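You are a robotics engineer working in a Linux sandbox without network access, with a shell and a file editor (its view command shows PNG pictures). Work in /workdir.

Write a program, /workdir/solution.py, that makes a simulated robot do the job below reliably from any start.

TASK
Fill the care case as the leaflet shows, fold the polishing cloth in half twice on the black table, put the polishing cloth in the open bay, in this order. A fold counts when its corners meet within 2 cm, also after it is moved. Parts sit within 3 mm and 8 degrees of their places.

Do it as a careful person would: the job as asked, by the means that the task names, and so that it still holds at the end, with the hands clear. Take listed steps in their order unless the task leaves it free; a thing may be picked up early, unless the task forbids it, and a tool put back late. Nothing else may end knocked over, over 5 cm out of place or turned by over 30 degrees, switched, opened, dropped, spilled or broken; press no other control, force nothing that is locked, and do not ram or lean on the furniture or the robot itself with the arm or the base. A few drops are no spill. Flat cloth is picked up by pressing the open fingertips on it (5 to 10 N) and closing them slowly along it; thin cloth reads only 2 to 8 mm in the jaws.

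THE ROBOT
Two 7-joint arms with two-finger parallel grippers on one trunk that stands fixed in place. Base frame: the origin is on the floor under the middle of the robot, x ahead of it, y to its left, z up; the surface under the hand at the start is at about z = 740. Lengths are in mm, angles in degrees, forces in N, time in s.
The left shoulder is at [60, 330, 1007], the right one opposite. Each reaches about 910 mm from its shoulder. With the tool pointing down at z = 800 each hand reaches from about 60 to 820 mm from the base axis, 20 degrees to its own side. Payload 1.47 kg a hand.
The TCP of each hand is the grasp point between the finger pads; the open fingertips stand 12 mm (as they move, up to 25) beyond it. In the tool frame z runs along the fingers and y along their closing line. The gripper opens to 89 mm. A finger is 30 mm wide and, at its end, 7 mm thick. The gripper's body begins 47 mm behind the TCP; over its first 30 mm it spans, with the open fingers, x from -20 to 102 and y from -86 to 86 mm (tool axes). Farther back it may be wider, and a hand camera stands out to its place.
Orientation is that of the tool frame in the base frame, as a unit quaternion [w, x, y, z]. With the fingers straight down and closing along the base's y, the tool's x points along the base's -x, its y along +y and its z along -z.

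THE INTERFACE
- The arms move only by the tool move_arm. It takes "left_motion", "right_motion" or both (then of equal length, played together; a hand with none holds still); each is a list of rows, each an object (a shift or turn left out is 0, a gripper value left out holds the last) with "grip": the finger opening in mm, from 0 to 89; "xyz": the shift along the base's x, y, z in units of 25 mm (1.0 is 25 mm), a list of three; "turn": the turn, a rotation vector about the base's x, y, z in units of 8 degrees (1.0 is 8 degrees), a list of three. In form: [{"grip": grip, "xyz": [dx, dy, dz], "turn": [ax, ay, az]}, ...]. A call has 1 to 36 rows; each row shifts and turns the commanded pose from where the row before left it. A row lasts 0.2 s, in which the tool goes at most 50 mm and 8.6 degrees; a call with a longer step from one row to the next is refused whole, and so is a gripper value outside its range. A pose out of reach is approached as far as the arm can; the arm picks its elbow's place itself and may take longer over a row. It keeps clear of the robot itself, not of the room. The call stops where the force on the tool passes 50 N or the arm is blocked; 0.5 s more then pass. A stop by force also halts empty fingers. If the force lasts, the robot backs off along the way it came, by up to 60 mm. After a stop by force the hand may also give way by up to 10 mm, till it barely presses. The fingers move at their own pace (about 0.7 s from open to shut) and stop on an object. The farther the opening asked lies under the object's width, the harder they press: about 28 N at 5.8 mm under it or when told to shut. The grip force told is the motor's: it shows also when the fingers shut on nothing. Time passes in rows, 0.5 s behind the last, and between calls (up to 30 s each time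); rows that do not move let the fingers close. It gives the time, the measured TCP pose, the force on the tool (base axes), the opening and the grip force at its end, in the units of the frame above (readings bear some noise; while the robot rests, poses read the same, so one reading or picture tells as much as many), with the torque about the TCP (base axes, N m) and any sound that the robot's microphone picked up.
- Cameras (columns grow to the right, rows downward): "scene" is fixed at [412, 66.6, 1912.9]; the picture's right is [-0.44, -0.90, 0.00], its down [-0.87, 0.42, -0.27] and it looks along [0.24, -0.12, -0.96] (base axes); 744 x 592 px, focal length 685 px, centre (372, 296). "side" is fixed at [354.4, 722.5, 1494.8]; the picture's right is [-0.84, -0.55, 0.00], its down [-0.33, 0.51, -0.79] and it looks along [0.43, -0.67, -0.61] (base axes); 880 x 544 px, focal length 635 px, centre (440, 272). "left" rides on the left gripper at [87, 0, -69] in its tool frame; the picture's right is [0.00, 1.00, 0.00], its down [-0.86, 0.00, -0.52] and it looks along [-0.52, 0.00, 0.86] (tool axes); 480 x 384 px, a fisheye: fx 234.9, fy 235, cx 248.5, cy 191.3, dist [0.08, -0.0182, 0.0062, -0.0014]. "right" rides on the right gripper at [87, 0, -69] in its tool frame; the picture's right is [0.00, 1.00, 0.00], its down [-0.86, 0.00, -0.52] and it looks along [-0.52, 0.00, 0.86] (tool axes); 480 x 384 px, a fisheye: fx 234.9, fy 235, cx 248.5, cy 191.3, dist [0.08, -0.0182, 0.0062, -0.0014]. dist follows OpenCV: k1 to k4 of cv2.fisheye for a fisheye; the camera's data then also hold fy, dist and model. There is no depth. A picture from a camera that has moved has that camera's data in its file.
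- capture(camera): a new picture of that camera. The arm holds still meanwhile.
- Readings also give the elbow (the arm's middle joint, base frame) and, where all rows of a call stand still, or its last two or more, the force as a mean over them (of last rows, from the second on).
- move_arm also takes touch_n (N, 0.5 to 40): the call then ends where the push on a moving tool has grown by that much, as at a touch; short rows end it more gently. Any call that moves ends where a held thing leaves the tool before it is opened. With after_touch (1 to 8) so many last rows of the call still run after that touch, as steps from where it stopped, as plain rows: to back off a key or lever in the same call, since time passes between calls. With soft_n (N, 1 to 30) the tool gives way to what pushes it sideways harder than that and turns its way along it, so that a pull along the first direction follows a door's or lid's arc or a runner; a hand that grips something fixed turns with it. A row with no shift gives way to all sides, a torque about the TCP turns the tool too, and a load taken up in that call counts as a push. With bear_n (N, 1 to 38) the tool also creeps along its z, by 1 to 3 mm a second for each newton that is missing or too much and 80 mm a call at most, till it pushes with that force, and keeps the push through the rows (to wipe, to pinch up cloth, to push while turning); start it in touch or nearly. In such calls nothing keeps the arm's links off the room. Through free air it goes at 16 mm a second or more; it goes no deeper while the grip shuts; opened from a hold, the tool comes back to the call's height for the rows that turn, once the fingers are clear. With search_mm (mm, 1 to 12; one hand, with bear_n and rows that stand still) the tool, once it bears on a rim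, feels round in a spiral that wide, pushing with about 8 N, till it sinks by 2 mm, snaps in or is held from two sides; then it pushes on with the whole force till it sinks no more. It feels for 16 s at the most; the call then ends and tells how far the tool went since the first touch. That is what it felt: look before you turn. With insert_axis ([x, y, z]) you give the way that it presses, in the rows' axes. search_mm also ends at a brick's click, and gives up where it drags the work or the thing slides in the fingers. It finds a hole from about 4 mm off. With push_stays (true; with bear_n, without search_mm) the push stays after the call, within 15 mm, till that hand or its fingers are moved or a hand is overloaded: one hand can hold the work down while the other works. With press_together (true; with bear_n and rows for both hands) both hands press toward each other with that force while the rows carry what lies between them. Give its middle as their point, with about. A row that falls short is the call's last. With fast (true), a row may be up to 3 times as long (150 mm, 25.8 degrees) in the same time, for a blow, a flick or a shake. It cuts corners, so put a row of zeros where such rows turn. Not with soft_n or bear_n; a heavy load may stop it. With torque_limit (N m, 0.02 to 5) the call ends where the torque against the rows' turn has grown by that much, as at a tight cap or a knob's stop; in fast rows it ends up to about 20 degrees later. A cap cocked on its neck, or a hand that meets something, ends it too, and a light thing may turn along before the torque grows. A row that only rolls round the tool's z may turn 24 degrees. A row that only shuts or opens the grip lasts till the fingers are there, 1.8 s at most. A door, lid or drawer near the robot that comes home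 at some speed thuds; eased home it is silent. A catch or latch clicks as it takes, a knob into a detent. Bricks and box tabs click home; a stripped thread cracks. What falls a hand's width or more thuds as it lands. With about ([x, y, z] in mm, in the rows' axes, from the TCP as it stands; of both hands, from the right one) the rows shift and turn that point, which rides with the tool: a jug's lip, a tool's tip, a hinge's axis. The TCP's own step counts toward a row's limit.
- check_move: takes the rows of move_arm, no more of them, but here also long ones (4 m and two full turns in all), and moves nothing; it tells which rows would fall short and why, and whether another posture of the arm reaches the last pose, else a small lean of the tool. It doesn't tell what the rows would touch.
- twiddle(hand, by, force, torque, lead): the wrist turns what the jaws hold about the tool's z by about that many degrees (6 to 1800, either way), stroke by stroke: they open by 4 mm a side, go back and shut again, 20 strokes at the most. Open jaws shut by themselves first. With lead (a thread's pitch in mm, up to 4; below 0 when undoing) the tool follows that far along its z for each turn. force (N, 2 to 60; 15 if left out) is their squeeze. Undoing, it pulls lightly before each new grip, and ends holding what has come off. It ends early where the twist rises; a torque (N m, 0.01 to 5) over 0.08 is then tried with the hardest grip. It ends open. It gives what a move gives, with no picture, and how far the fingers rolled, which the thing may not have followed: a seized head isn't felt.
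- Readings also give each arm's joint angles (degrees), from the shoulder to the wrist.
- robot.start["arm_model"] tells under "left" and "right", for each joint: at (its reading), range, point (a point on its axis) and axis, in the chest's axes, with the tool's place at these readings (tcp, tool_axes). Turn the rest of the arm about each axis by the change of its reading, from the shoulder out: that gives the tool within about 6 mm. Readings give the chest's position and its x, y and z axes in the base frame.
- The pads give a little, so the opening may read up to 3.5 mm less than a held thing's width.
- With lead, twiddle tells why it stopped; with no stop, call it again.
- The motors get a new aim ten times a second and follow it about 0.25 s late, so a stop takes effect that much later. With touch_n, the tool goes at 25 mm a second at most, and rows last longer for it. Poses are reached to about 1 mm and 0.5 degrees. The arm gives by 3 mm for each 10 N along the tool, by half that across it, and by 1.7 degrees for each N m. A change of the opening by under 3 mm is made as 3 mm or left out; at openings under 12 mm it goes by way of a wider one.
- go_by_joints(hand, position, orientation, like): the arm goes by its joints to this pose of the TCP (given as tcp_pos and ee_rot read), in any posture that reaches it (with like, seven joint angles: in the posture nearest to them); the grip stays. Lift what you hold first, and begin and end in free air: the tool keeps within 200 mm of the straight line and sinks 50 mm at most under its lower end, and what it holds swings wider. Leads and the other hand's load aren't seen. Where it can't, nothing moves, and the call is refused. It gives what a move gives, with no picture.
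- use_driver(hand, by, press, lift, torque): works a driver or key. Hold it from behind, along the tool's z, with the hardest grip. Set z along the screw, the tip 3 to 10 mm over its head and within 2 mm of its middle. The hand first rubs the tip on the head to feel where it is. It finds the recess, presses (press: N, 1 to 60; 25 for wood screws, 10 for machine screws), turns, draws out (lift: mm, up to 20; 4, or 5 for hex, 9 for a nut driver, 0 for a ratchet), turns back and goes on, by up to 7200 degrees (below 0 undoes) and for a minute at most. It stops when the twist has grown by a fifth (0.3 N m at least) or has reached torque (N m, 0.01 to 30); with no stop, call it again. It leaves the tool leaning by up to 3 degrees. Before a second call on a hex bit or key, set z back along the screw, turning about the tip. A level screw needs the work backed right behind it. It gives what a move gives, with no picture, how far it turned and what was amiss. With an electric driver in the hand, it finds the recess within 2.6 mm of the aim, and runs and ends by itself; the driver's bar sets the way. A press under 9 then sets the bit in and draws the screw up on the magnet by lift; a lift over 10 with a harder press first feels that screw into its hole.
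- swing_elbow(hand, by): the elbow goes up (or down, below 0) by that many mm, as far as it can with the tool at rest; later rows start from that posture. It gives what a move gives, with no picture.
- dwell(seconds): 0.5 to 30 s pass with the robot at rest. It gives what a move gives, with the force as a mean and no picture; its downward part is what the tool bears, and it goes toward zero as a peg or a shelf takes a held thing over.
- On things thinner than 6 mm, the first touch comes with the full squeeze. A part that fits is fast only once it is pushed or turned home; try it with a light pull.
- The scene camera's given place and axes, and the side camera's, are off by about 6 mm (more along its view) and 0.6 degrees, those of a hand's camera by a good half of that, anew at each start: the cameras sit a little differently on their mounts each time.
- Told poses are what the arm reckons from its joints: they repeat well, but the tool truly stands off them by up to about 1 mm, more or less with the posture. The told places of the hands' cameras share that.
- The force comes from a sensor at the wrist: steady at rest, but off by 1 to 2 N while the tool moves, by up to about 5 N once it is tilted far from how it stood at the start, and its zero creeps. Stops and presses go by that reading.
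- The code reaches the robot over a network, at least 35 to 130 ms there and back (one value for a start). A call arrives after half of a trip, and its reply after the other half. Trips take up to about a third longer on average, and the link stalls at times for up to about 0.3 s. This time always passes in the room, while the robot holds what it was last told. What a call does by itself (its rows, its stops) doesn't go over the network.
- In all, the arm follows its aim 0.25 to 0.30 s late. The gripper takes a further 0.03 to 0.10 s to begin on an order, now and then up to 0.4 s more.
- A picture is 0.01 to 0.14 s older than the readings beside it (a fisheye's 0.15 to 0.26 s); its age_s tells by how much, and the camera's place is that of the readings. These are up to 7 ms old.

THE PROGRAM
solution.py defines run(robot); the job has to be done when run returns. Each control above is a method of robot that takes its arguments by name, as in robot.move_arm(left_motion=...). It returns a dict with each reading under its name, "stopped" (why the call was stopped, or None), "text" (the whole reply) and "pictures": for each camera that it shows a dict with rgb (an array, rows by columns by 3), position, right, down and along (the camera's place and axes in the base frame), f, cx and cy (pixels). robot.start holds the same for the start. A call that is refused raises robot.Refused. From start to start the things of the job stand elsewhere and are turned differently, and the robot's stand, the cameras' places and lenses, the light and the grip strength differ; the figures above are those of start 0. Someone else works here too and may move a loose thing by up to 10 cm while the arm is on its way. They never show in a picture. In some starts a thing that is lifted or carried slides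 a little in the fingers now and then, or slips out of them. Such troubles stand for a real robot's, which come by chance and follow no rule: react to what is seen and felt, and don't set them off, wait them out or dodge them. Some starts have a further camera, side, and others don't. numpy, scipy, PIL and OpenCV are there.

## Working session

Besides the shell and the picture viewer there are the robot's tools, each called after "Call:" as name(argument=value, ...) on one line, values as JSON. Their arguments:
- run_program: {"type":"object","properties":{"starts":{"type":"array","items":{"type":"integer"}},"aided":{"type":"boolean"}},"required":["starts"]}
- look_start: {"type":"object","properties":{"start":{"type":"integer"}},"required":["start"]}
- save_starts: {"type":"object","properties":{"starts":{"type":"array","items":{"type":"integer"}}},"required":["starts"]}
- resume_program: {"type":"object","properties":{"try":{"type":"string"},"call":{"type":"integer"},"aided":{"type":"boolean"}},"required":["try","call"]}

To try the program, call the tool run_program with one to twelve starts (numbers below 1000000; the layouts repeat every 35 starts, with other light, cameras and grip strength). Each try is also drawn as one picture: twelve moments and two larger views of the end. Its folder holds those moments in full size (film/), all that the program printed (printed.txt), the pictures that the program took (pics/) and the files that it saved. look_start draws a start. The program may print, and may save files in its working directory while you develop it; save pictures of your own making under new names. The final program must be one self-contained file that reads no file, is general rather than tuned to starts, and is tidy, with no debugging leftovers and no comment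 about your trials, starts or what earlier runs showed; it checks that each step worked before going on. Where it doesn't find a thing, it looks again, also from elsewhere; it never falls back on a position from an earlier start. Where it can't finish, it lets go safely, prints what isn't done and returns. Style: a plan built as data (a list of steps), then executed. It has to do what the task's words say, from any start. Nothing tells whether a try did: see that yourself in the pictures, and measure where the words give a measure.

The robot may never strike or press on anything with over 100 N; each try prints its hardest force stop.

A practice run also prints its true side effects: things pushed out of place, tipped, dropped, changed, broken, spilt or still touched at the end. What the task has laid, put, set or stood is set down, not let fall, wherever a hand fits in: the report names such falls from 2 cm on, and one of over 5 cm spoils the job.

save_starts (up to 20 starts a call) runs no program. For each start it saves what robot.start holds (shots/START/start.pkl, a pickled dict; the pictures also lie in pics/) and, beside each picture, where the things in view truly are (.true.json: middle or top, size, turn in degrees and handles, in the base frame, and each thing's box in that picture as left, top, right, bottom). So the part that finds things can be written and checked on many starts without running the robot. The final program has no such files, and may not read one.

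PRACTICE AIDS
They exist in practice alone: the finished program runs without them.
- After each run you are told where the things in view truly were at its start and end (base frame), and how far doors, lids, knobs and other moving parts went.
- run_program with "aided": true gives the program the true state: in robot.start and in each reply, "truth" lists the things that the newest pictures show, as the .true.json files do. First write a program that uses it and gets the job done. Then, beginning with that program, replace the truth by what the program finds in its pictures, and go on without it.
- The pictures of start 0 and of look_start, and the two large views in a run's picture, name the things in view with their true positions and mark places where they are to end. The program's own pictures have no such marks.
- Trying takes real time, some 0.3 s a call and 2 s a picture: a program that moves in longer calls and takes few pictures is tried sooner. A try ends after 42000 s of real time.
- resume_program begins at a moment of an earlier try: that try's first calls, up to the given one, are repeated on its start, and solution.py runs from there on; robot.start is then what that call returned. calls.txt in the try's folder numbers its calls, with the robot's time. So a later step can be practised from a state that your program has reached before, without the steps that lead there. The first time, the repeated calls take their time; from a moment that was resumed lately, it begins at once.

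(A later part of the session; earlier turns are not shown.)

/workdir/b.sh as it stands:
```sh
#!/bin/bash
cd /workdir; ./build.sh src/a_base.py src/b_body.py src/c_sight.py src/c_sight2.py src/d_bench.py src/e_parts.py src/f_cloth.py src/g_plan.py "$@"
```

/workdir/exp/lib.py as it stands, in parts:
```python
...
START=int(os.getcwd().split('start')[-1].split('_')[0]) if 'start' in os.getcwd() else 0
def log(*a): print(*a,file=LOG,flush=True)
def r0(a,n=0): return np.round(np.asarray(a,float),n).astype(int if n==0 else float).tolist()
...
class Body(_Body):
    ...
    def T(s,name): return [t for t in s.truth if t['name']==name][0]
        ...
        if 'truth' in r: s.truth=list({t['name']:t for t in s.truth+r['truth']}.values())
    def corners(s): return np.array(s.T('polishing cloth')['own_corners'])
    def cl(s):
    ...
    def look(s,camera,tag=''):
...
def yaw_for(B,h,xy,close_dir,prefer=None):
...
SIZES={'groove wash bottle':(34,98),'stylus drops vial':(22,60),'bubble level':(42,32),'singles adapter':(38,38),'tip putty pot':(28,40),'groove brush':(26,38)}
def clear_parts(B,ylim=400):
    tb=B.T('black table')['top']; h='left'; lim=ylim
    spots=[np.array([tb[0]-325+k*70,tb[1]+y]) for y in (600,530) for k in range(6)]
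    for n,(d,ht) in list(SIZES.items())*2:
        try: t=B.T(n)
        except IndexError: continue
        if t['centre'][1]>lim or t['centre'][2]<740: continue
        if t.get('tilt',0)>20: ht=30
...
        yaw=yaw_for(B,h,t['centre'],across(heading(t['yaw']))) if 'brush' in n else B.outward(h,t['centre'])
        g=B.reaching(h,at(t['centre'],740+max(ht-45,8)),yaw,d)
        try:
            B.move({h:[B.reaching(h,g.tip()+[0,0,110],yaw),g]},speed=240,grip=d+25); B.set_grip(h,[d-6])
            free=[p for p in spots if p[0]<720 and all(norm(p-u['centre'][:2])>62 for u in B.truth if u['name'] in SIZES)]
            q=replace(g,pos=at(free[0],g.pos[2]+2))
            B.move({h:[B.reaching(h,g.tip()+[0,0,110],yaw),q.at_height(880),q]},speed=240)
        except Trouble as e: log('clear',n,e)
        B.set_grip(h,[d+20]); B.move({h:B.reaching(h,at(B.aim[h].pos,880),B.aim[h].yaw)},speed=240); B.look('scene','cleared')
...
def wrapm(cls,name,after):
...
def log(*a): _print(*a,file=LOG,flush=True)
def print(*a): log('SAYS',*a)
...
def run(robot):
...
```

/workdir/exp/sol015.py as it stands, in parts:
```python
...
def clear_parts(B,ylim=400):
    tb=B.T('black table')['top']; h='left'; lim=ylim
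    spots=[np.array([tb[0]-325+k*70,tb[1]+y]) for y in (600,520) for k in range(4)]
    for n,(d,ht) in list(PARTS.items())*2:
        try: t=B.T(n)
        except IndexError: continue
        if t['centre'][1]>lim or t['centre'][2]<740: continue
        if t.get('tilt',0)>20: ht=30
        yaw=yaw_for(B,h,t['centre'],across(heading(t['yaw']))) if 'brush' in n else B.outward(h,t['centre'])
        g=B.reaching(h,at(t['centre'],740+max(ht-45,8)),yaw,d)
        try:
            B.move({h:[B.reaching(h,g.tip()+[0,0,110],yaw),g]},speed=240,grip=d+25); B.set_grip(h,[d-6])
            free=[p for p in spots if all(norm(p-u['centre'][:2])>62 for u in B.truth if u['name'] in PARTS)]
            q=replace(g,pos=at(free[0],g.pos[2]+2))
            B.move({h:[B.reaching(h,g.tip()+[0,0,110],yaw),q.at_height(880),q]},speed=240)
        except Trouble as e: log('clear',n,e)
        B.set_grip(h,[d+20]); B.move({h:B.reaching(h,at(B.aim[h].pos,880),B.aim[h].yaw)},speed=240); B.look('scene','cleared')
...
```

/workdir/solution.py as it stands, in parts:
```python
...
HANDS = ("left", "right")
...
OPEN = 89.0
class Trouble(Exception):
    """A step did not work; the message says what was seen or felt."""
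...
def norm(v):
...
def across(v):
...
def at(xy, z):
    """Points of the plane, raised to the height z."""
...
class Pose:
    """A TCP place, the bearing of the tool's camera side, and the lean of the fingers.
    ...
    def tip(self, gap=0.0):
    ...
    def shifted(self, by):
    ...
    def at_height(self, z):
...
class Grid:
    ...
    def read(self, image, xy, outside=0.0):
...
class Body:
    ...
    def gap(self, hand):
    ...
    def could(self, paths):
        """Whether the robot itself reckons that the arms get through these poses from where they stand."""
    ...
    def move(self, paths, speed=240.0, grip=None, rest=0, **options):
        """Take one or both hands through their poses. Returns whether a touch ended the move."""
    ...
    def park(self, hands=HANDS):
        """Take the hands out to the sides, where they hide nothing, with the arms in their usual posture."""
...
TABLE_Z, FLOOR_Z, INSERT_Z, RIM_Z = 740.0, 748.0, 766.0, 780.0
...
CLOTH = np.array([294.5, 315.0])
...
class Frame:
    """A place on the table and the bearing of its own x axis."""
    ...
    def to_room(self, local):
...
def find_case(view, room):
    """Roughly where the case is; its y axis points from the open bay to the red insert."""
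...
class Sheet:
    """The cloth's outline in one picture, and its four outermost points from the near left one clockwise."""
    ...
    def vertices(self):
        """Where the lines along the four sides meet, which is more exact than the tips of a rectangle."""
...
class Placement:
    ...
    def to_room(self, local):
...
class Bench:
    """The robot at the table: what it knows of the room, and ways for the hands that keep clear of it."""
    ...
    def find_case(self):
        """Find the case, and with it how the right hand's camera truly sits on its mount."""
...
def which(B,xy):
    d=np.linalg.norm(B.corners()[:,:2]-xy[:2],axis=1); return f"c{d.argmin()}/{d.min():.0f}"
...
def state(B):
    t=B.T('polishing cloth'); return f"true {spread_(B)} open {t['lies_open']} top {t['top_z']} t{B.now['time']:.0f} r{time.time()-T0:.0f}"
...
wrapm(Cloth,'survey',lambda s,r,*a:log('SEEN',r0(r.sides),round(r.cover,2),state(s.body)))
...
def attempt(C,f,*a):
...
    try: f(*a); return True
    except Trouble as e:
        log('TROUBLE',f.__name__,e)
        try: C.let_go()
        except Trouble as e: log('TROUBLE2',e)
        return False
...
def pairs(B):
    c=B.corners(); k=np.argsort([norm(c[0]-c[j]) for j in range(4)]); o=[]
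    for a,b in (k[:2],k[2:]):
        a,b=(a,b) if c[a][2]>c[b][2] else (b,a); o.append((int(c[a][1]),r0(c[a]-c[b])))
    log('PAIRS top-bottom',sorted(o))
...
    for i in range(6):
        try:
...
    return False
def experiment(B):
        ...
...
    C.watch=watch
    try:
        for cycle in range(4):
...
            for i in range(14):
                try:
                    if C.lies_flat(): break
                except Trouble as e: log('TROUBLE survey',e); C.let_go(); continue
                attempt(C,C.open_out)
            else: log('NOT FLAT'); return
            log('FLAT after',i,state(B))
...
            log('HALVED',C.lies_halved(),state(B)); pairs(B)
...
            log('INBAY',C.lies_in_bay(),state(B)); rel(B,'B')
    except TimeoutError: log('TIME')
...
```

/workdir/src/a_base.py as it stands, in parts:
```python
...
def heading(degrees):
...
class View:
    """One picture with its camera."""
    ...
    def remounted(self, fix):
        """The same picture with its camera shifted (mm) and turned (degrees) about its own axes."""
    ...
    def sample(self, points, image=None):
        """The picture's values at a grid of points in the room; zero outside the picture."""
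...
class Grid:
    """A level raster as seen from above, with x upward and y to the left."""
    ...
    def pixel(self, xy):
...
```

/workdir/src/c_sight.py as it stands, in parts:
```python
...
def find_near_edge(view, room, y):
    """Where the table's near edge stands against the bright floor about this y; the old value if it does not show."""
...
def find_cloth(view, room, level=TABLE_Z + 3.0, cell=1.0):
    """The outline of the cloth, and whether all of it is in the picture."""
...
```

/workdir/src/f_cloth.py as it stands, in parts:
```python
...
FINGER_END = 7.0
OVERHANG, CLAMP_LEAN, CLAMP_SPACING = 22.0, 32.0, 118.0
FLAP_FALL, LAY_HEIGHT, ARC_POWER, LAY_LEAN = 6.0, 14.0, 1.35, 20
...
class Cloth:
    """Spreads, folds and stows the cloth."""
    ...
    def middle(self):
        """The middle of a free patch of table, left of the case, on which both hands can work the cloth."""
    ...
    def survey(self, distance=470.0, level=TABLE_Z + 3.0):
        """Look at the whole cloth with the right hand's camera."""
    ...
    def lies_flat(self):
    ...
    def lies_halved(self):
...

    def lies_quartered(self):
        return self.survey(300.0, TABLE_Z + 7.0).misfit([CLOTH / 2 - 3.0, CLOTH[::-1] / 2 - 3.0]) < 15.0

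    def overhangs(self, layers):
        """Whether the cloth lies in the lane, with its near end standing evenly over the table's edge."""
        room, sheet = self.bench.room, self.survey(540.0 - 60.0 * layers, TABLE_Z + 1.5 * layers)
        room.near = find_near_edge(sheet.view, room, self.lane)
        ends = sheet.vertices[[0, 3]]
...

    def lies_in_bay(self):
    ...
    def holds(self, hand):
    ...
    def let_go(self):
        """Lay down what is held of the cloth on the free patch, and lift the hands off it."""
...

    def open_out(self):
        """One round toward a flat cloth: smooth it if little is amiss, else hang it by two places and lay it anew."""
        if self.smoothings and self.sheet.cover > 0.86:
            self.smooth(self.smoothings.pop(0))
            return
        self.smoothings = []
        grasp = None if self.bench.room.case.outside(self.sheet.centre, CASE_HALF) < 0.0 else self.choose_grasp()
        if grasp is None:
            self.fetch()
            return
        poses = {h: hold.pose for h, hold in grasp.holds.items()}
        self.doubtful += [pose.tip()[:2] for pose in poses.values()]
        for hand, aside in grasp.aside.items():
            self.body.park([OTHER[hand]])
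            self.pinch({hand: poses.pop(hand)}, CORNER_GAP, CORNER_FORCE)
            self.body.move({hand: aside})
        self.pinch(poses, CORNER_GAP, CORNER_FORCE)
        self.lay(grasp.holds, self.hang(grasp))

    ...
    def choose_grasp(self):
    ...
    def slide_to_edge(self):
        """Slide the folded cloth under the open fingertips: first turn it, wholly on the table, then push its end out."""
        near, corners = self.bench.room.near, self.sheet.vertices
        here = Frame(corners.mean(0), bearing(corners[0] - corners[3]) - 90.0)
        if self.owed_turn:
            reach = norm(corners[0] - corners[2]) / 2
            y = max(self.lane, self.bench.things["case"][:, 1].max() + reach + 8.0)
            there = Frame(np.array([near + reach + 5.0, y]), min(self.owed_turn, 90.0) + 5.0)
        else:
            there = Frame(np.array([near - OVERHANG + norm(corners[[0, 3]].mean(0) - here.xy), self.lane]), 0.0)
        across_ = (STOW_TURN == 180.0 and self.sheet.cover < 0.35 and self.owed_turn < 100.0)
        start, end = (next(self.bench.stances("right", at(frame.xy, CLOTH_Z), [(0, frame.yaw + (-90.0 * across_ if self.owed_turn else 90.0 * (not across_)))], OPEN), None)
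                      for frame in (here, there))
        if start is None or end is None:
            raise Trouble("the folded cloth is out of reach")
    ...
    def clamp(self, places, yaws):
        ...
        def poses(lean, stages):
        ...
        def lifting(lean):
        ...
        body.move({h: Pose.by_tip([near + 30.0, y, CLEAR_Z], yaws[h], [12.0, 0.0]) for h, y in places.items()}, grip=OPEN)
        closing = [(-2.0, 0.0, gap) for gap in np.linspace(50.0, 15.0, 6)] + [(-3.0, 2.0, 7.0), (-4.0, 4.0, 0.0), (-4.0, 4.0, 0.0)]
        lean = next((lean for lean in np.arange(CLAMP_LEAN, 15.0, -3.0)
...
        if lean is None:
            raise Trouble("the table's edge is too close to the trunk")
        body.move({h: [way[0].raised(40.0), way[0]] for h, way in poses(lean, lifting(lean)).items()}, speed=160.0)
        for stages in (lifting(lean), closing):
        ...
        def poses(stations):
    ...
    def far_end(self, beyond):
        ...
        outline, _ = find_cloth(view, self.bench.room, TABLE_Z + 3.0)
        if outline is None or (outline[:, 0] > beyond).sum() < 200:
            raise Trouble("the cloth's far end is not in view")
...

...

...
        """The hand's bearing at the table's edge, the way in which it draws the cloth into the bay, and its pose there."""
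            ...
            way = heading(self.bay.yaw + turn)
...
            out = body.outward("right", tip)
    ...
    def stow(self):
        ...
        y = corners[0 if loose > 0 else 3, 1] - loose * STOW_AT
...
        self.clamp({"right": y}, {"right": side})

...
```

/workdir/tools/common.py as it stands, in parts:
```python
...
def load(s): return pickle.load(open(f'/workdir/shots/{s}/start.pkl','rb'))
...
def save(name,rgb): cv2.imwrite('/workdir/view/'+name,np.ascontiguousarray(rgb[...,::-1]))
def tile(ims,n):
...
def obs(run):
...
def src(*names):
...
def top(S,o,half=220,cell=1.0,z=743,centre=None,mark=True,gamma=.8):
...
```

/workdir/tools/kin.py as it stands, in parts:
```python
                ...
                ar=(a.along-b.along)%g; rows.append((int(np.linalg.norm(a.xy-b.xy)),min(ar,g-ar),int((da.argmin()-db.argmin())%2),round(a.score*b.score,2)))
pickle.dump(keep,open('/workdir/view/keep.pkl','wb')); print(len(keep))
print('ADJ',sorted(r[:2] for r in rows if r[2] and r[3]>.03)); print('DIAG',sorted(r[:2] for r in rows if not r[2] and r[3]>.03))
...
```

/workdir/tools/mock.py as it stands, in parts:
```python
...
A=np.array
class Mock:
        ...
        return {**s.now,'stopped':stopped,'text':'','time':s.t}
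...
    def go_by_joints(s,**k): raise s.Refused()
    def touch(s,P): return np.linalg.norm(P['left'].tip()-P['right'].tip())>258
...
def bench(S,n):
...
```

```bash
cd /workdir; python - <<'E'
p='src/f_cloth.py'; s=open(p).read()
def rep(a,b):
    global s
    assert a in s,a
    s=s.replace(a,b,1)
rep('''        if self.owed_turn:
            return False
        room, sheet''','''        room, sheet''')
rep('''        return np.abs(room.near - ends[:, 0] - OVERHANG).max() < 4.5 and abs(ends[:, 1].mean() - self.lane) < 12.0''','''        return (not self.owed_turn and np.abs(room.near - ends[:, 0] - OVERHANG).max() < 4.5
                and abs(ends[:, 1].mean() - self.lane) < 12.0)''')
rep('''        if self.owed_turn > 100.0:
            self.survey(300.0, TABLE_Z + 7.0)
''','')
rep("frame.yaw + 90.0 * ((not self.owed_turn) != across_)","frame.yaw + (-90.0 * across_ if self.owed_turn else 90.0 * (not across_))")
rep('''        if outline is None or (outline[:, 0] > beyond).sum() < 200:
            raise Trouble("the cloth's far end is not in view")
        return Sheet(view, np.maximum(outline, [beyond, -np.inf])).vertices[1:3]''','''        if outline is None or (outline[:, 0] > beyond).sum() < 200:
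            raise Trouble("the cloth's far end is not in view")
        return Sheet(view, outline[outline[:, 0] > beyond]).vertices[1:3]''')
rep('''        lean = next((lean for lean in np.arange(CLAMP_LEAN, 15.0, -3.0) if body.could(poses(lean, lifting(lean)[::2]))), None)
        if lean is None:
            raise Trouble("the table's edge is too close to the trunk")
        closing = [(-2.0, 0.0, gap) for gap in np.linspace(50.0, 15.0, 6)] + [(-3.0, 2.0, 7.0), (-4.0, 4.0, 0.0), (-4.0, 4.0, 0.0)]
''','''        closing = [(-2.0, 0.0, gap) for gap in np.linspace(50.0, 15.0, 6)] + [(-3.0, 2.0, 7.0), (-4.0, 4.0, 0.0), (-4.0, 4.0, 0.0)]
        lean = next((lean for lean in np.arange(CLAMP_LEAN, 15.0, -3.0)
                     if body.could(poses(lean, lifting(lean)[:3:2] + [(-12.0, 4.0, 0.0)]))), None)
        if lean is None:
            raise Trouble("the table's edge is too close to the trunk")
''')
rep('''    def bay_landing(self):''','''    def bay_landing(self, aside):''')
rep("tip = at(self.bay.xy + 44.0 * way, FLOOR_Z + 13.0)","tip = at(self.bay.xy + 44.0 * way + aside * across(-way), FLOOR_Z + 13.0)")
rep('''        side, way, leave = self.bay_landing()
''','')
rep('''        leave = leave.shifted(at((y - corners[[0, 3], 1].mean()) * across(-way), 0.0))
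''','''        side, way, leave = self.bay_landing(y - corners[[0, 3], 1].mean())
''')
open(p,'w').write(s)
p='exp/lib.py'; s=open(p).read()
rep("for y in (600,520) for k in range(4)]","for y in (600,530) for k in range(6)]")
rep("        yaw=yaw_for(B,h,t['centre']","        if not [p for p in spots if p[0]<720 and all(norm(p-u['centre'][:2])>62 for u in B.truth if u['name'] in SIZES)] or t['centre'][1]>tb[1]+500: continue\n        yaw=yaw_for(B,h,t['centre']")
rep("free=[p for p in spots if all(","free=[p for p in spots if p[0]<720 and all(")
open(p,'w').write(s)
p='tools/mock.py'; s=open(p).read()
rep("    def go_by_joints(","    def check_move(s,**k): return {'text':'every row is in reach'}\n    def go_by_joints(")
open(p,'w').write(s)
E
cat > exp/e12.py <<'E'
def spread_(B):
    c=B.corners(); return r0([norm(c[i]-c[j]) for i,j in ((0,1),(1,2),(2,3),(3,0),(0,2),(1,3))])
def which(B,xy):
    d=np.linalg.norm(B.corners()[:,:2]-xy[:2],axis=1); return f"c{d.argmin()}/{d.min():.0f}"
def hs(B,g): return g and [f"{h[0]}:{which(B,x.pose.tip())} c{x.cost}{'+' if x.way>0 else '-'} l{norm(x.pose.lean):.0f}" for h,x in g.holds.items()]+list(g.aside)
def state(B):
    t=B.T('polishing cloth'); return f"true {spread_(B)} open {t['lies_open']} top {t['top_z']} t{B.now['time']:.0f} r{time.time()-T0:.0f}"
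wrapm(Cloth,'choose_grasp',lambda s,r:log('CHOSE',hs(s.body,r)))
wrapm(Cloth,'pinch',lambda s,r,p,*a:log('  PINCH',r0(a,1),[s.body.gap(h) for h in p]))
wrapm(Cloth,'hang',lambda s,r,t:log('HANG',round(r),[s.body.gap(h) for h in HANDS]))
wrapm(Cloth,'smooth',lambda s,r,t:log('SMOOTH',t))
wrapm(Cloth,'fetch',lambda s,r:log('FETCH'))
wrapm(Cloth,'clamp',lambda s,r,p,y:log('CLAMP lean',r,[s.body.gap(h) for h in p],r0(list(y.values())),r0(s.body.corners()-[s.bench.room.near,s.lane,740])))
wrapm(Cloth,'far_end',lambda s,r,*a:log('FAR',r0(r,1),r0(s.body.corners(),1),r0(s.body.aim['left'].tip())))
wrapm(Cloth,'overhangs',lambda s,r,*a:log('OVER',r,'near',round(s.bench.room.near,1),r0(s.sheet.vertices-[s.bench.room.near,s.lane]),r0(s.body.corners()[:,:2]-[s.bench.room.near,s.lane])))
wrapm(Cloth,'survey',lambda s,r,*a:log('SEEN',r0(r.sides),round(r.cover,2),state(s.body)))
wrapm(Sheet,'corners',lambda s,r:log('  CORNERS',[f"{which(BB,c.xy)}/s{c.score:.2f}" for c in sorted(r,key=lambda c:-c.score)[:5]]))
def attempt(C,f,*a):
    if time.time()-T0>LIMIT*(1 if f.__name__=='g' and 0 or f.__name__=='open_out' else 1.25): raise TimeoutError
    try: f(*a); return True
    except Trouble as e:
        log('TROUBLE',f.__name__,e)
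        try: C.let_go()
        except Trouble as e: log('TROUBLE2',e)
        return False
def profile(C,tag):
    B=C.body; c=np.array(B.T('polishing cloth')['centre'])
    pose=Pose(np.array([max(c[0]-20,400),c[1]+210,806.]),90.,np.array([0.,-42.]))
    try:
        B.move({'left':[pose.at_height(900),pose]},grip=OPEN,rest=2); B.look('left',tag)
    except Trouble as e: log('PROFILE',e)
def away(C):
    B=C.body
    if abs(B.aim['left'].lean[1])>30: B.move({'left':B.aim['left'].shifted([0,60,110])})
def rel(B,tag):
    c=B.corners(); log(tag,'rel',r0(c-c.mean(0)),'max',max(spread_(B)))
def pairs(B):
    c=B.corners(); k=np.argsort([norm(c[0]-c[j]) for j in range(4)]); o=[]
    for a,b in (k[:2],k[2:]):
        a,b=(a,b) if c[a][2]>c[b][2] else (b,a); o.append((int(c[a][1]),r0(c[a]-c[b])))
    log('PAIRS top-bottom',sorted(o))
def to_edge(C,layers):
    for i in range(6):
        try:
            if C.overhangs(layers): return True
        except Trouble as e: log('TROUBLE over',e); return False
        attempt(C,C.slide_to_edge)
    return False
def experiment(B):
    global BB
    BB=B
    W=Bench(B.robot); W.body=B; W.find_case()
    B.park(); B.look('scene'); B.verbose=False; clear_parts(B,Cloth(W).middle[1]+300); B.verbose=True
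    C=Cloth(W); log('  MIDDLE',r0(C.middle),r0(W.room.near,1),B.T('black table')['top'][0]-355,r0(C.lane),r0(C.bay.xy),r0(C.bay.yaw))
    def watch():
        if abs(B.aim['left'].lean[1])>30 or B.aim['left'].pos[1]<300: B.look('left','watch')
        if B.aim['left'].pos[1]<300 and abs(B.aim['left'].lean[1])<10 and B.aim['left'].pos[2]<830: B.look('right','watch')
    C.watch=watch
    try:
        for cycle in range(4):
            V=VARS[(ORDER.index(START)+5*cycle)%len(VARS)]; globals().update(V); log('VAR',list(V.values()))
            for i in range(14):
                try:
                    if C.lies_flat(): break
                except Trouble as e: log('TROUBLE survey',e); C.let_go(); continue
                attempt(C,C.open_out)
            else: log('NOT FLAT'); return
            log('FLAT after',i,state(B))
            if not attempt(C,C.halve): continue
            log('HALVED',C.lies_halved(),state(B)); pairs(B)
            if sorted(spread_(B))[1]>45: continue
            if not to_edge(C,2): continue
            pairs(B); before=B.corners()
            if not attempt(C,C.quarter): continue
            log('QUARTERED',C.lies_quartered(),state(B)); rel(B,'Q'); log('  WAS',r0(before-[W.room.near,C.lane,740]))
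            profile(C,'quartered'); away(C)
            if max(spread_(B))>70 or not to_edge(C,4): continue
            rel(B,'SLID'); profile(C,'slid')
            attempt(C,C.stow); away(C)
            log('INBAY',C.lies_in_bay(),state(B)); rel(B,'B')
    except TimeoutError: log('TIME')
E
cat > exp/v22.py <<'E'
LIMIT=3000
ORDER=[3,4,20,6,13,14,12,8,26,17,9,0]
_V=[(22,1.35,90,45,0),(22,1.35,180,45,0),(18,1.15,90,75,1),(22,1.6,180,75,1),(18,1.35,90,35,1),(26,1.35,180,35,1),
    (22,1.15,90,75,0),(18,1.6,180,75,0),(22,1.6,90,45,1),(22,1.15,180,45,1),(18,1.35,90,35,0),(22,1.35,180,35,0)]
VARS=[dict(zip(('OVERHANG','ARC_POWER','STOW_TURN','STOW_AT','STOW_DROP'),map(float,v))) for v in _V]
E
cat > tools/dry.py <<'E'
# dry run of a built experiment (solution.py) on the mock, to catch Python errors
from mock import *
import types, tempfile, itertools
for n in map(int,sys.argv[1:]):
    d=tempfile.mkdtemp()+f'/x_start{n}'; os.makedirs(d+'/pics'); os.chdir(d)
    for c in ('scene','left','right','side'): open(f'pics/0_{c}.png','w')
    S=types.ModuleType('S'); sys.modules['S']=S; exec(compile(open('/workdir/solution.py').read(),'src/sol','exec'),S.__dict__)
    def rect(c,h,yaw): return S.Frame(A(c,float),yaw).to_room(A([[-1,1],[1,1],[1,-1],[-1,-1]])*h)
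    M,W0=bench(S,n); M.start['truth']=list(M.T.values())
    W0.things['bottle']=W0.room.case.to_room(A([[-70+17*np.cos(a),130+17*np.sin(a),z] for a in np.arange(0,6.3,.5) for z in range(780,847,11)]))
    W0.things['vial']=W0.room.case.to_room(A([[-80+11*np.cos(a),66+11*np.sin(a),z] for a in np.arange(0,6.3,.5) for z in range(780,809,7)]))
    def fc(s): s.room=W0.room; s.things=W0.things; M.bench=s
    S.Bench.find_case=fc; S.clear_parts=lambda *a:0
    c=A(M.T['polishing cloth']['own_corners'])[:,:2]; m=A(M.T['polishing cloth']['centre'][:2])
    M.poly=A([c[2],c[2]+[-60,60],m+[30,130],m+[-40,130],c[3]+[55,55],c[3],c[3]+[70,-70],c[2]+[-60,-60]])
    def shape(poly,cs): M.poly=poly; M.T['polishing cloth']['own_corners']=S.at(cs,742).tolist(); M.T['polishing cloth']['centre']=[*poly.mean(0),742]
    def after(name,f):
        g=getattr(S.Cloth,name)
        def h(s,*a):
            r=g(s,*a); f(s,*a); return r
        h.__name__=name; setattr(S.Cloth,name,h)
    cnt=itertools.count()
    def flat(s,*a): p=rect(s.middle,S.CLOTH/2,2); shape(p,p)
    def halve(s): p=rect(s.middle,S.CLOTH/[4,2]-1.5,2); shape(p,p[[1,1,2,2]])
    def slide(s):
        q=s.sheet.cover<.35; p=rect(s.expected,S.CLOTH[::-1]/[4 if q else 2,4]-1.5,0 if s.expected[0]<W0.room.near+(80 if q else 150) else 3); shape(p,p[[1,1,1,1]] if q else p[[1,1,0,0]])
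    def clamp(s,pl,y):
        if len(pl)==2: p=M.poly-[np.clip(M.poly[1,0]-600,6,99)+8,0]; shape(p,p[[1,1,0,0]])
    def quarter(s): p=rect(s.expected,S.CLOTH[::-1]/4-1.5,2); shape(p,p[[1,1,1,1]])
    def bay(s,*a):
        p=rect(s.bay.xy,S.CLOTH/4,s.bay.yaw); shape(p,p[[1,1,1,1]])
        if next(cnt)>=int(os.environ.get('CY',1)): S.LIMIT=0
    def fetch(s): p=rect(s.middle,A([100,100]),20); shape(p,p)
    for k,f in dict(lay=flat,halve=halve,slide_to_edge=slide,clamp=clamp,quarter=quarter,stow=bay,fetch=fetch).items(): after(k,f)
    if hasattr(S,'ORDER') and n not in S.ORDER: S.ORDER=[0]*(n%12)+[n] if n else [0]
    S.run(M)
    L=[l for l in open('log.txt') if not l.startswith(('  [','  pic'))]
    if os.environ.get('TAIL'): print(''.join(L)[-int(os.environ['TAIL']):])
    print(n,[l.strip()[:70] for l in L if l.startswith(('CHOSE','TROUBLE','ERROR','  MIDDLE','PROFILE'))][:5],{f'{a}@{b}':v for (a,b),v in M.warn.items() if b not in('profile','away')},flush=True)
E
./b.sh exp/lib.py exp/e12.py exp/v22.py; cd tools; TAIL=3500 CY=0 python dry.py 4
```

```text
  MIDDLE [475, 20] 295.0 295.0 0 [602, -447] 54
VAR [22.0, 1.35, 180.0, 45.0, 0.0]
SEEN [72, 249, 88, 308] 0.34 true [99, 160, 220, 183, 251, 125] open 0.3 top 792.0 t10 r1
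  CORNERS ['c2/1/s1.00', 'c3/1/s1.00', 'c0/56/s0.95', 'c0/27/s0.89', 'c2/85/s0.72']
CHOSE ['l:c0/20 c0.0+ l0', 'r:c2/41 c0.0+ l0']
  PINCH [44.0, 7.0] [2.5, 2.5]
HANG 255 [2.5, 2.5]
SEEN [295, 317, 295, 315] 1.01 true [294, 315, 294, 315, 431, 431] open 0.3 top 792.0 t46 r1
FLAT after 1 true [294, 315, 294, 315, 431, 431] open 0.3 top 792.0 t46 r1
  PINCH [44.0, 10.0] [2.5, 2.5]
SEEN [144, 311, 145, 312] 0.49 true [0, 312, 0, 312, 312, 312] open 0.3 top 792.0 t76 r1
HALVED True true [0, 312, 0, 312, 312, 312] open 0.3 top 792.0 t76 r1
PAIRS top-bottom [(-133, [0, 0, 0]), (178, [0, 0, 0])]
SEEN [145, 313, 145, 313] 0.49 true [0, 312, 0, 312, 312, 312] open 0.3 top 792.0 t78 r2
OVER False near 295.0 [[101, 174], [247, 179], [258, -134], [113, -138]] [[247, 178], [247, 178], [258, -133], [258, -133]]
SEEN [313, 146, 311, 144] 0.49 true [0, 312, 0, 312, 312, 312] open 0.3 top 792.0 t94 r2
OVER False near 295.0 [[17, 65], [330, 81], [338, -64], [25, -81]] [[330, 80], [330, 80], [18, 64], [18, 64]]
SEEN [311, 146, 311, 144] 0.49 true [0, 312, 0, 312, 312, 312] open 0.3 top 792.0 t106 r2
OVER True near 295.0 [[-21, 73], [291, 73], [292, -73], [-21, -73]] [[291, 72], [291, 72], [-21, 72], [-21, 72]]
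PAIRS top-bottom [(72, [0, 0, 0]), (72, [0, 0, 0])]
CLAMP lean 32.0 [2.5, 2.5] [90, -90] [[291, 72, 2], [291, 72, 2], [-21, 72, 2], [-21, 72, 2]]
FAR [[572.4, 72.9], [572.0, -72.5]] [[571.8, 72.1, 742.0], [571.8, 72.1, 742.0], [259.8, 72.1, 742.0], [259.8, 72.1, 742.0]] [417, 59, 882]
SEEN [153, 143, 153, 142] 0.24 true [0, 0, 0, 0, 0, 0] open 0.3 top 792.0 t139 r3
QUARTERED True true [0, 0, 0, 0, 0, 0] open 0.3 top 792.0 t139 r3
Q rel [[0, 0, 0], [0, 0, 0], [0, 0, 0], [0, 0, 0]] max 0
  WAS [[291, 72, 2], [291, 72, 2], [-21, 72, 2], [-21, 72, 2]]
SEEN [153, 143, 154, 143] 0.24 true [0, 0, 0, 0, 0, 0] open 0.3 top 792.0 t150 r3
OVER False near 295.0 [[123, 69], [276, 74], [281, -69], [128, -74]] [[277, 75], [277, 75], [277, 75], [277, 75]]
SEEN [153, 143, 154, 143] 0.24 true [0, 0, 0, 0, 0, 0] open 0.3 top 792.0 t164 r3
OVER False near 295.0 [[30, 68], [183, 76], [190, -67], [37, -76]] [[184, 76], [184, 76], [184, 76], [184, 76]]
SEEN [153, 143, 153, 143] 0.24 true [0, 0, 0, 0, 0, 0] open 0.3 top 792.0 t181 r3
OVER False near 295.0 [[29, 68], [183, 76], [190, -67], [37, -76]] [[183, 76], [183, 76], [183, 76], [183, 76]]
SEEN [152, 143, 151, 142] 0.24 true [0, 0, 0, 0, 0, 0] open 0.3 top 792.0 t194 r4
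OVER True near 295.0 [[-21, 71], [131, 72], [131, -72], [-21, -72]] [[132, 72], [132, 72], [132, 72], [132, 72]]
SLID rel [[0, 0, 0], [0, 0, 0], [0, 0, 0], [0, 0, 0]] max 0
CLAMP lean 32.0 [2.5] [-90] [[132, 72, 2], [132, 72, 2], [132, 72, 2], [132, 72, 2]]
SEEN [151, 140, 151, 142] 0.23 true [0, 0, 0, 0, 0, 0] open 0.3 top 792.0 t233 r4
INBAY True true [0, 0, 0, 0, 0, 0] open 0.3 top 792.0 t233 r4
B rel [[0, 0, 0], [0, 0, 0], [0, 0, 0], [0, 0, 0]] max 0
VAR [22.0, 1.15, 90.0, 75.0, 0.0]
SEEN [157, 148, 159, 149] 0.26 true [0, 0, 0, 0, 0, 0] open 0.3 top 792.0 t235 r4
TIME

4 ['MIDDLE [475, 20] 295.0 295.0 0 [602, -447] 54', "CHOSE ['l:c0/20 c0.0+ l0', 'r:c2/41 c0.0+ l0']"] {'close@clamp': 1, 'close@quarter': 1, 'close@unclamp': 1, 'close@park': 1}
```

```bash
cd /workdir; sed -i 's/CLAMP_SPACING = 22.0, 32.0, 118.0/CLAMP_SPACING = 22.0, 32.0, 120.0/' src/f_cloth.py; ./b.sh exp/lib.py exp/e12.py exp/v22.py; cd tools; cat > t_choose.py <<'E'
from mock import *
import time
S=src(); keep=pickle.load(open('/workdir/view/keep.pkl','rb')); ims=[]; errs=[]; cache={}
sel=[k for k in keep if k[0].startswith(sys.argv[1] if len(sys.argv)>1 else '020')]
for r,k in sel:
    s=int(r.split('start')[1].split('_')[0])
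    if r not in cache: cache={r:(bench(S,s%35),{o['k']:o for o in obs(r)})}
    (M,W),O=cache[r]; o=O[k]; c=o['T']['polishing cloth']
    v=S.View(o['pic']).remounted(o['mount']); C=S.Cloth(W); true=W.room.near
    W.room.near=true+3; errs.append(round(S.find_near_edge(v,W.room,20.)-true,1)); W.room.near=true
    if c['lies_open']>.85: continue
    C.sheet=S.Sheet(v,S.find_cloth(v,W.room)[0]); t=time.time(); g=C.choose_grasp(); t=time.time()-t
    im=top(S,o,215,1.6,743); G=S.Grid(c['centre'],215,1.6)
    for h,x in (g.holds.items() if g else ()):
        p=x.pose.tip(44)[:2]; d=S.heading(x.pose.yaw+90)*22; a,b=(tuple(G.pixel(p+q*d).astype(int).tolist()) for q in (1,-1)); cv2.line(im,a,b,(0,255,0) if h=='left' else (80,120,255),5 if h in g.aside else 2)
    cv2.putText(im,f"{g and g.holds['left'].way} {t:.1f}s",(5,255),0,.5,(255,255,255)); ims.append(im)
print(errs,len(ims)); save('a.png',tile(ims[:42],7))
E
python t_choose.py | sed 's/np.float64//g'
```

```text
[-1.5, -1.6, -1.9, -1.9, -2.2, -1.7, -4.1, -1.7, -4.1, -4.1, -4.0, -4.1, -4.2, -3.8, -1.2, 0.3, -1.4, -1.3, -1.3, -2.0, -1.2, -2.7, -3.9, -3.0, -3.3, -3.3, -3.8, -3.6, -3.6, -2.7, -3.1, -2.6, -3.1, -2.6, -2.8, -2.8, 3.0, 3.0, 3.0, 3.0, 3.0, 3.0, 3.0, -2.4, -3.0, -3.4, -3.4, -3.1, -2.6, -3.0, -3.3, -2.7, -4.6, -4.2, -4.4, -4.8, -4.9, -4.1, 3.0, -4.5, 3.0, -5.0, -2.4, -2.3, -2.4, -2.4, -2.5, -1.9, 3.0, 3.0, 3.0, 3.0, -6.3, -6.7, -5.7, 3.0, 3.0, -6.0, -6.1, -2.3, -2.8, -3.1, -2.6, -3.1, -2.8, -2.8] 71
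```

View /workdir/view/a.png

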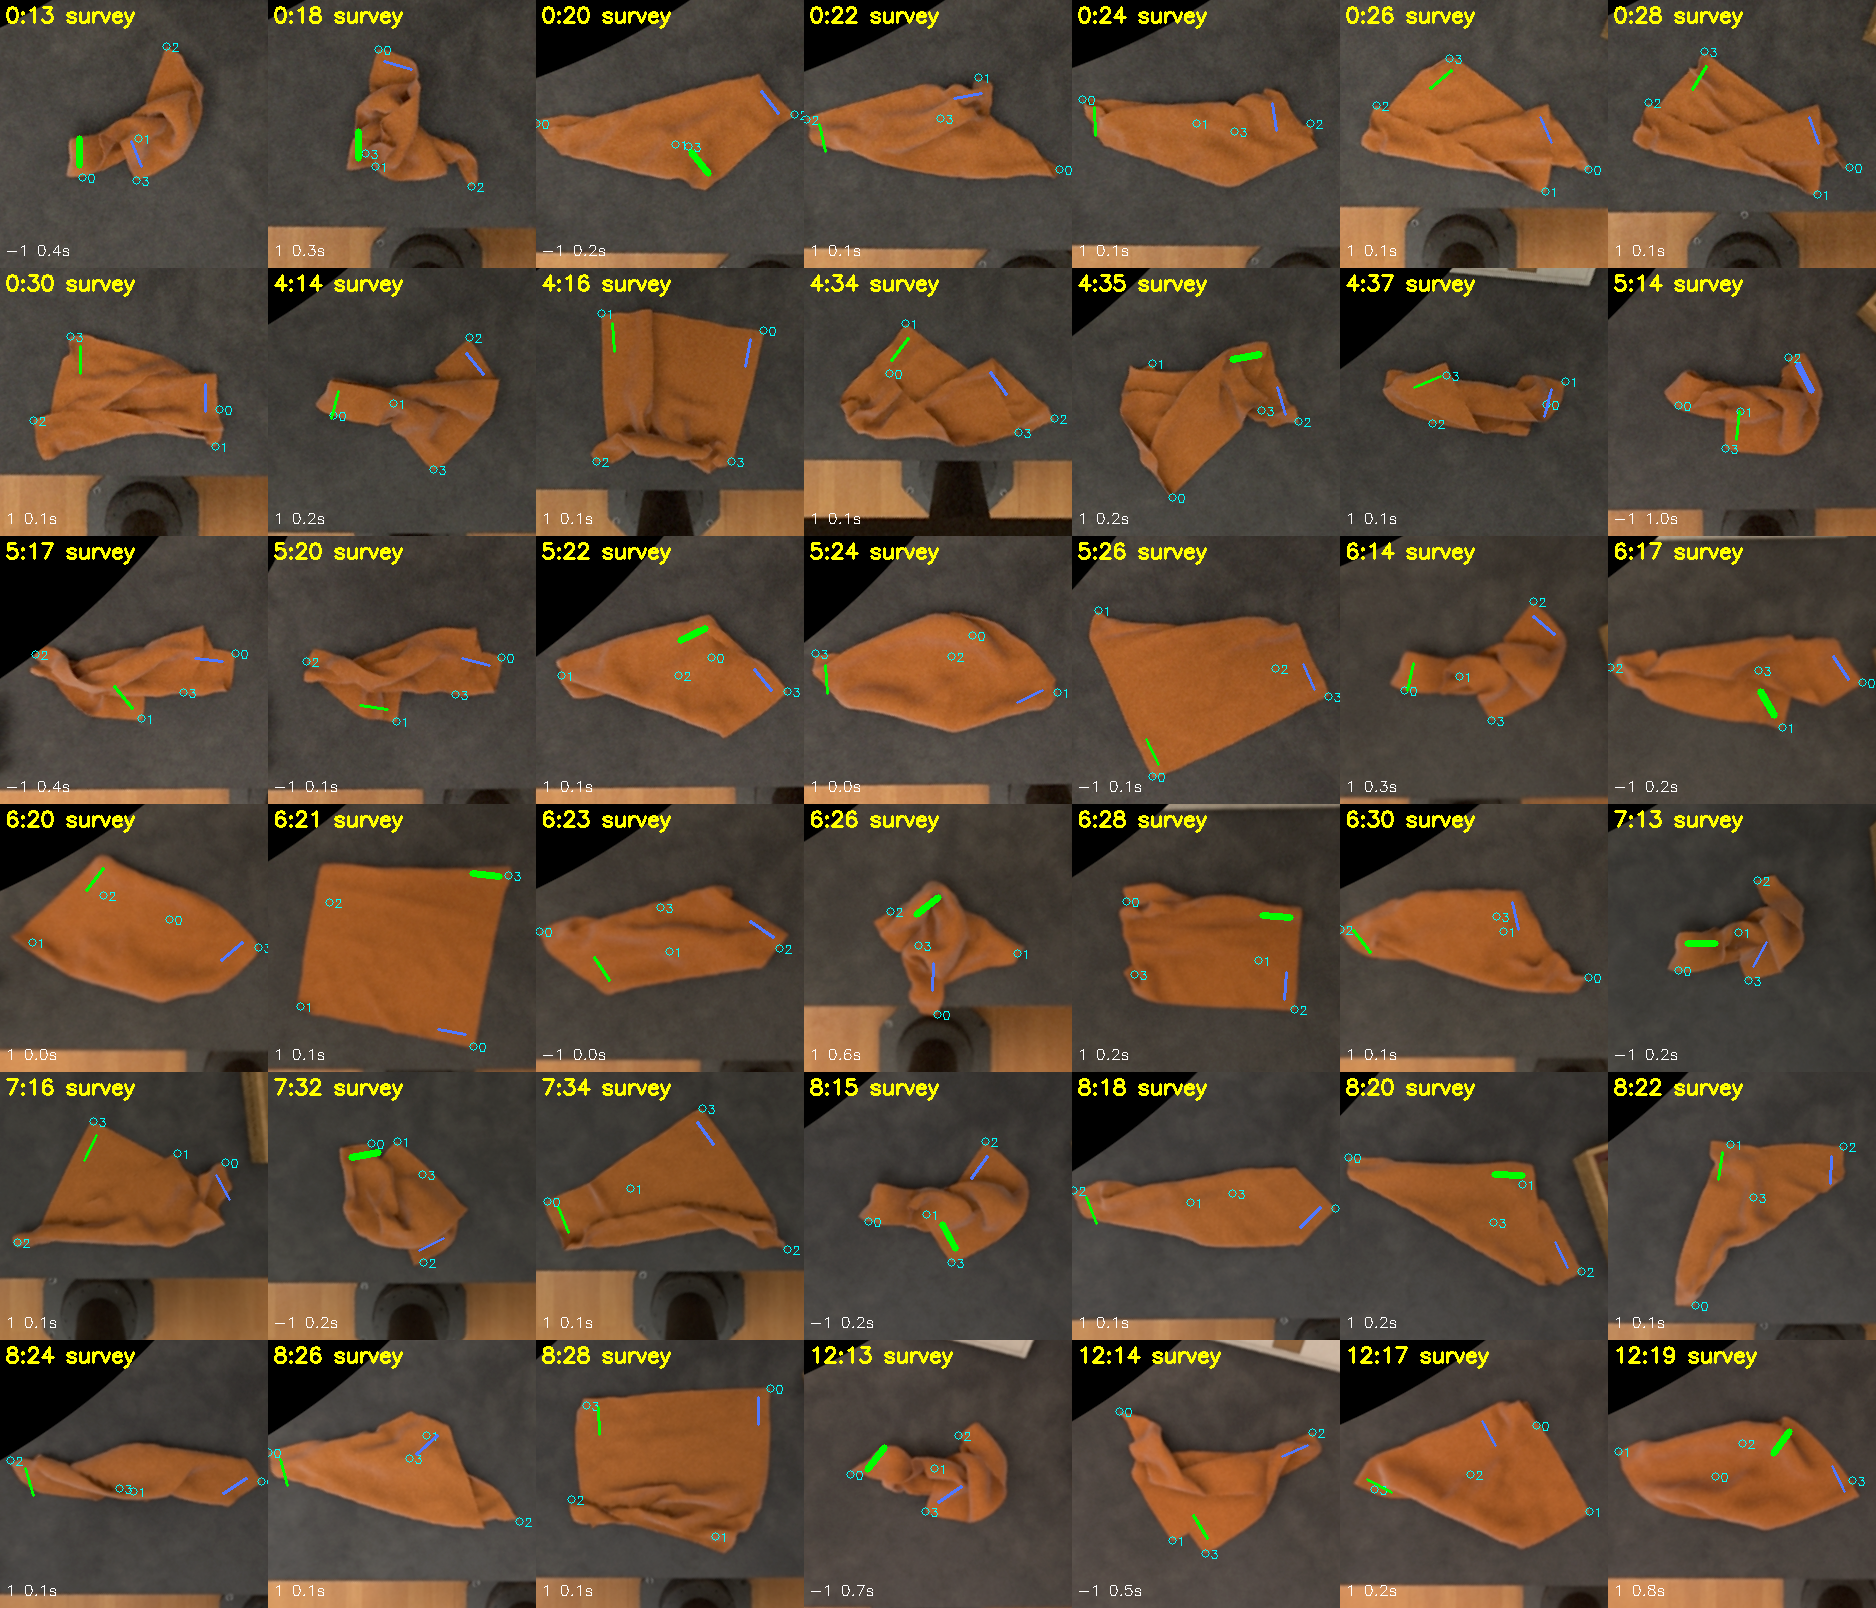

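```bash
cd /workdir/tools; cat > t_edge.py <<'E'
from mock import *
S=src(); ims=[]
for r,k in [('020_start0',26),('020_start4',16),('020_start4',34),('020_start7',16),('020_start12',17),('020_start16',20),('020_start17',15),('020_start20',18),('020_start13',16),('020_start8',22)]:
    s=int(r.split('start')[1]); M,W=bench(S,s); o=[o for o in obs(r) if o['k']>=k and o['tag']=='survey'][0]; c=o['T']['polishing cloth']
    v=S.View(o['pic']).remounted(o['mount']); true=W.room.near
    e=[round(S.find_near_edge(v,W.room,y)-true,1) for y in (-200,20,240)]
    sh=S.Sheet(v,S.find_cloth(v,W.room)[0]); T=A(c['own_corners'])
    d=[(k.xy-T[np.linalg.norm(T[:,:2]-k.xy,axis=1).argmin(),:2]).round(1).tolist() for k in sh.corners() if k.score>.6]
    print(r,'near',true,M.T['black table']['top'],M.T['black table'].get('size'),'cam',v.pos.round(),e,d,o['mount'].round(1))
    g=S.Grid([true,0],A([25.,300.]),.5); im=v.sample(S.at(g.xy,740)); im[50,::4]=[0,255,0]; ims.append(im)
save('a.png',tile(ims,1))
E
python t_edge.py | sed 's/np.float64//g'
```

```text
020_start0 near 445.0 [800.0, -70.0, 740.0] [1290.0, 710.0] cam [ 623.   35. 1212.] [0.0, -1.8, -1.3] [] [-2.  -0.4  0.8 -0.   0.2 -0. ]
020_start4 near 295.0 [650.0, -70.0, 740.0] [1290.0, 710.0] cam [ 476.   16. 1211.] [-5.0, -4.2, -3.8] [[-1.6, -0.8], [-1.5, 1.7]] [ 4.1  1.3  2.5 -0.1  0.4  0.5]
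020_start4 near 295.0 [650.0, -70.0, 740.0] [1290.0, 710.0] cam [ 477.   17. 1210.] [-5.0, -4.0, -3.7] [[-1.1, 0.5]] [ 4.1  1.3  2.5 -0.1  0.4  0.5]
020_start7 near 395.0 [750.0, -20.0, 740.0] [1290.0, 710.0] cam [ 573.   39. 1207.] [0.0, -3.1, -3.2] [[-0.5, 3.8]] [-2.9  1.2  4.2  0.1  0.3  0. ]
020_start12 near 345.0 [700.0, -70.0, 740.0] [1290.0, 710.0] cam [ 526.   18. 1210.] [-3.1, -3.6, -3.3] [[-0.7, 0.6]] [ 2.4  0.5  3.2 -0.2 -0.4  0. ]
020_start16 near 345.0 [700.0, -20.0, 740.0] [1290.0, 710.0] cam [ 524.   44. 1214.] [-1.5, -2.4, -2.6] [] [-0.4  2.4 -1.2 -0.2  0.   0. ]
020_start17 near 395.0 [750.0, 80.0, 740.0] [1290.0, 710.0] cam [ 576.  173. 1207.] [0.0, 0.0, -2.7] [] [ 0.2  1.   4.5 -0.2  0.2  0.4]
020_start20 near 295.0 [650.0, -70.0, 740.0] [1290.0, 710.0] cam [ 473.   73. 1212.] [-3.6, -2.9, -2.2] [[0.0, 0.4]] [0.8 1.4 2.4 0.3 0.2 0.1]
020_start13 near 345.0 [700.0, 30.0, 740.0] [1290.0, 710.0] cam [ 525.   63. 1217.] [-5.7, -4.4, -3.9] [[-0.8, 1.0]] [ 2.3  3.2 -3.3  0.2  0.1  0.1]
020_start8 near 395.0 [750.0, 80.0, 740.0] [1290.0, 710.0] cam [ 576.  154. 1211.] [-2.9, 0.0, -3.0] [[-0.4, 1.1]] [ 1.8  0.6  0.6 -0.3  0.4  0.4]
```

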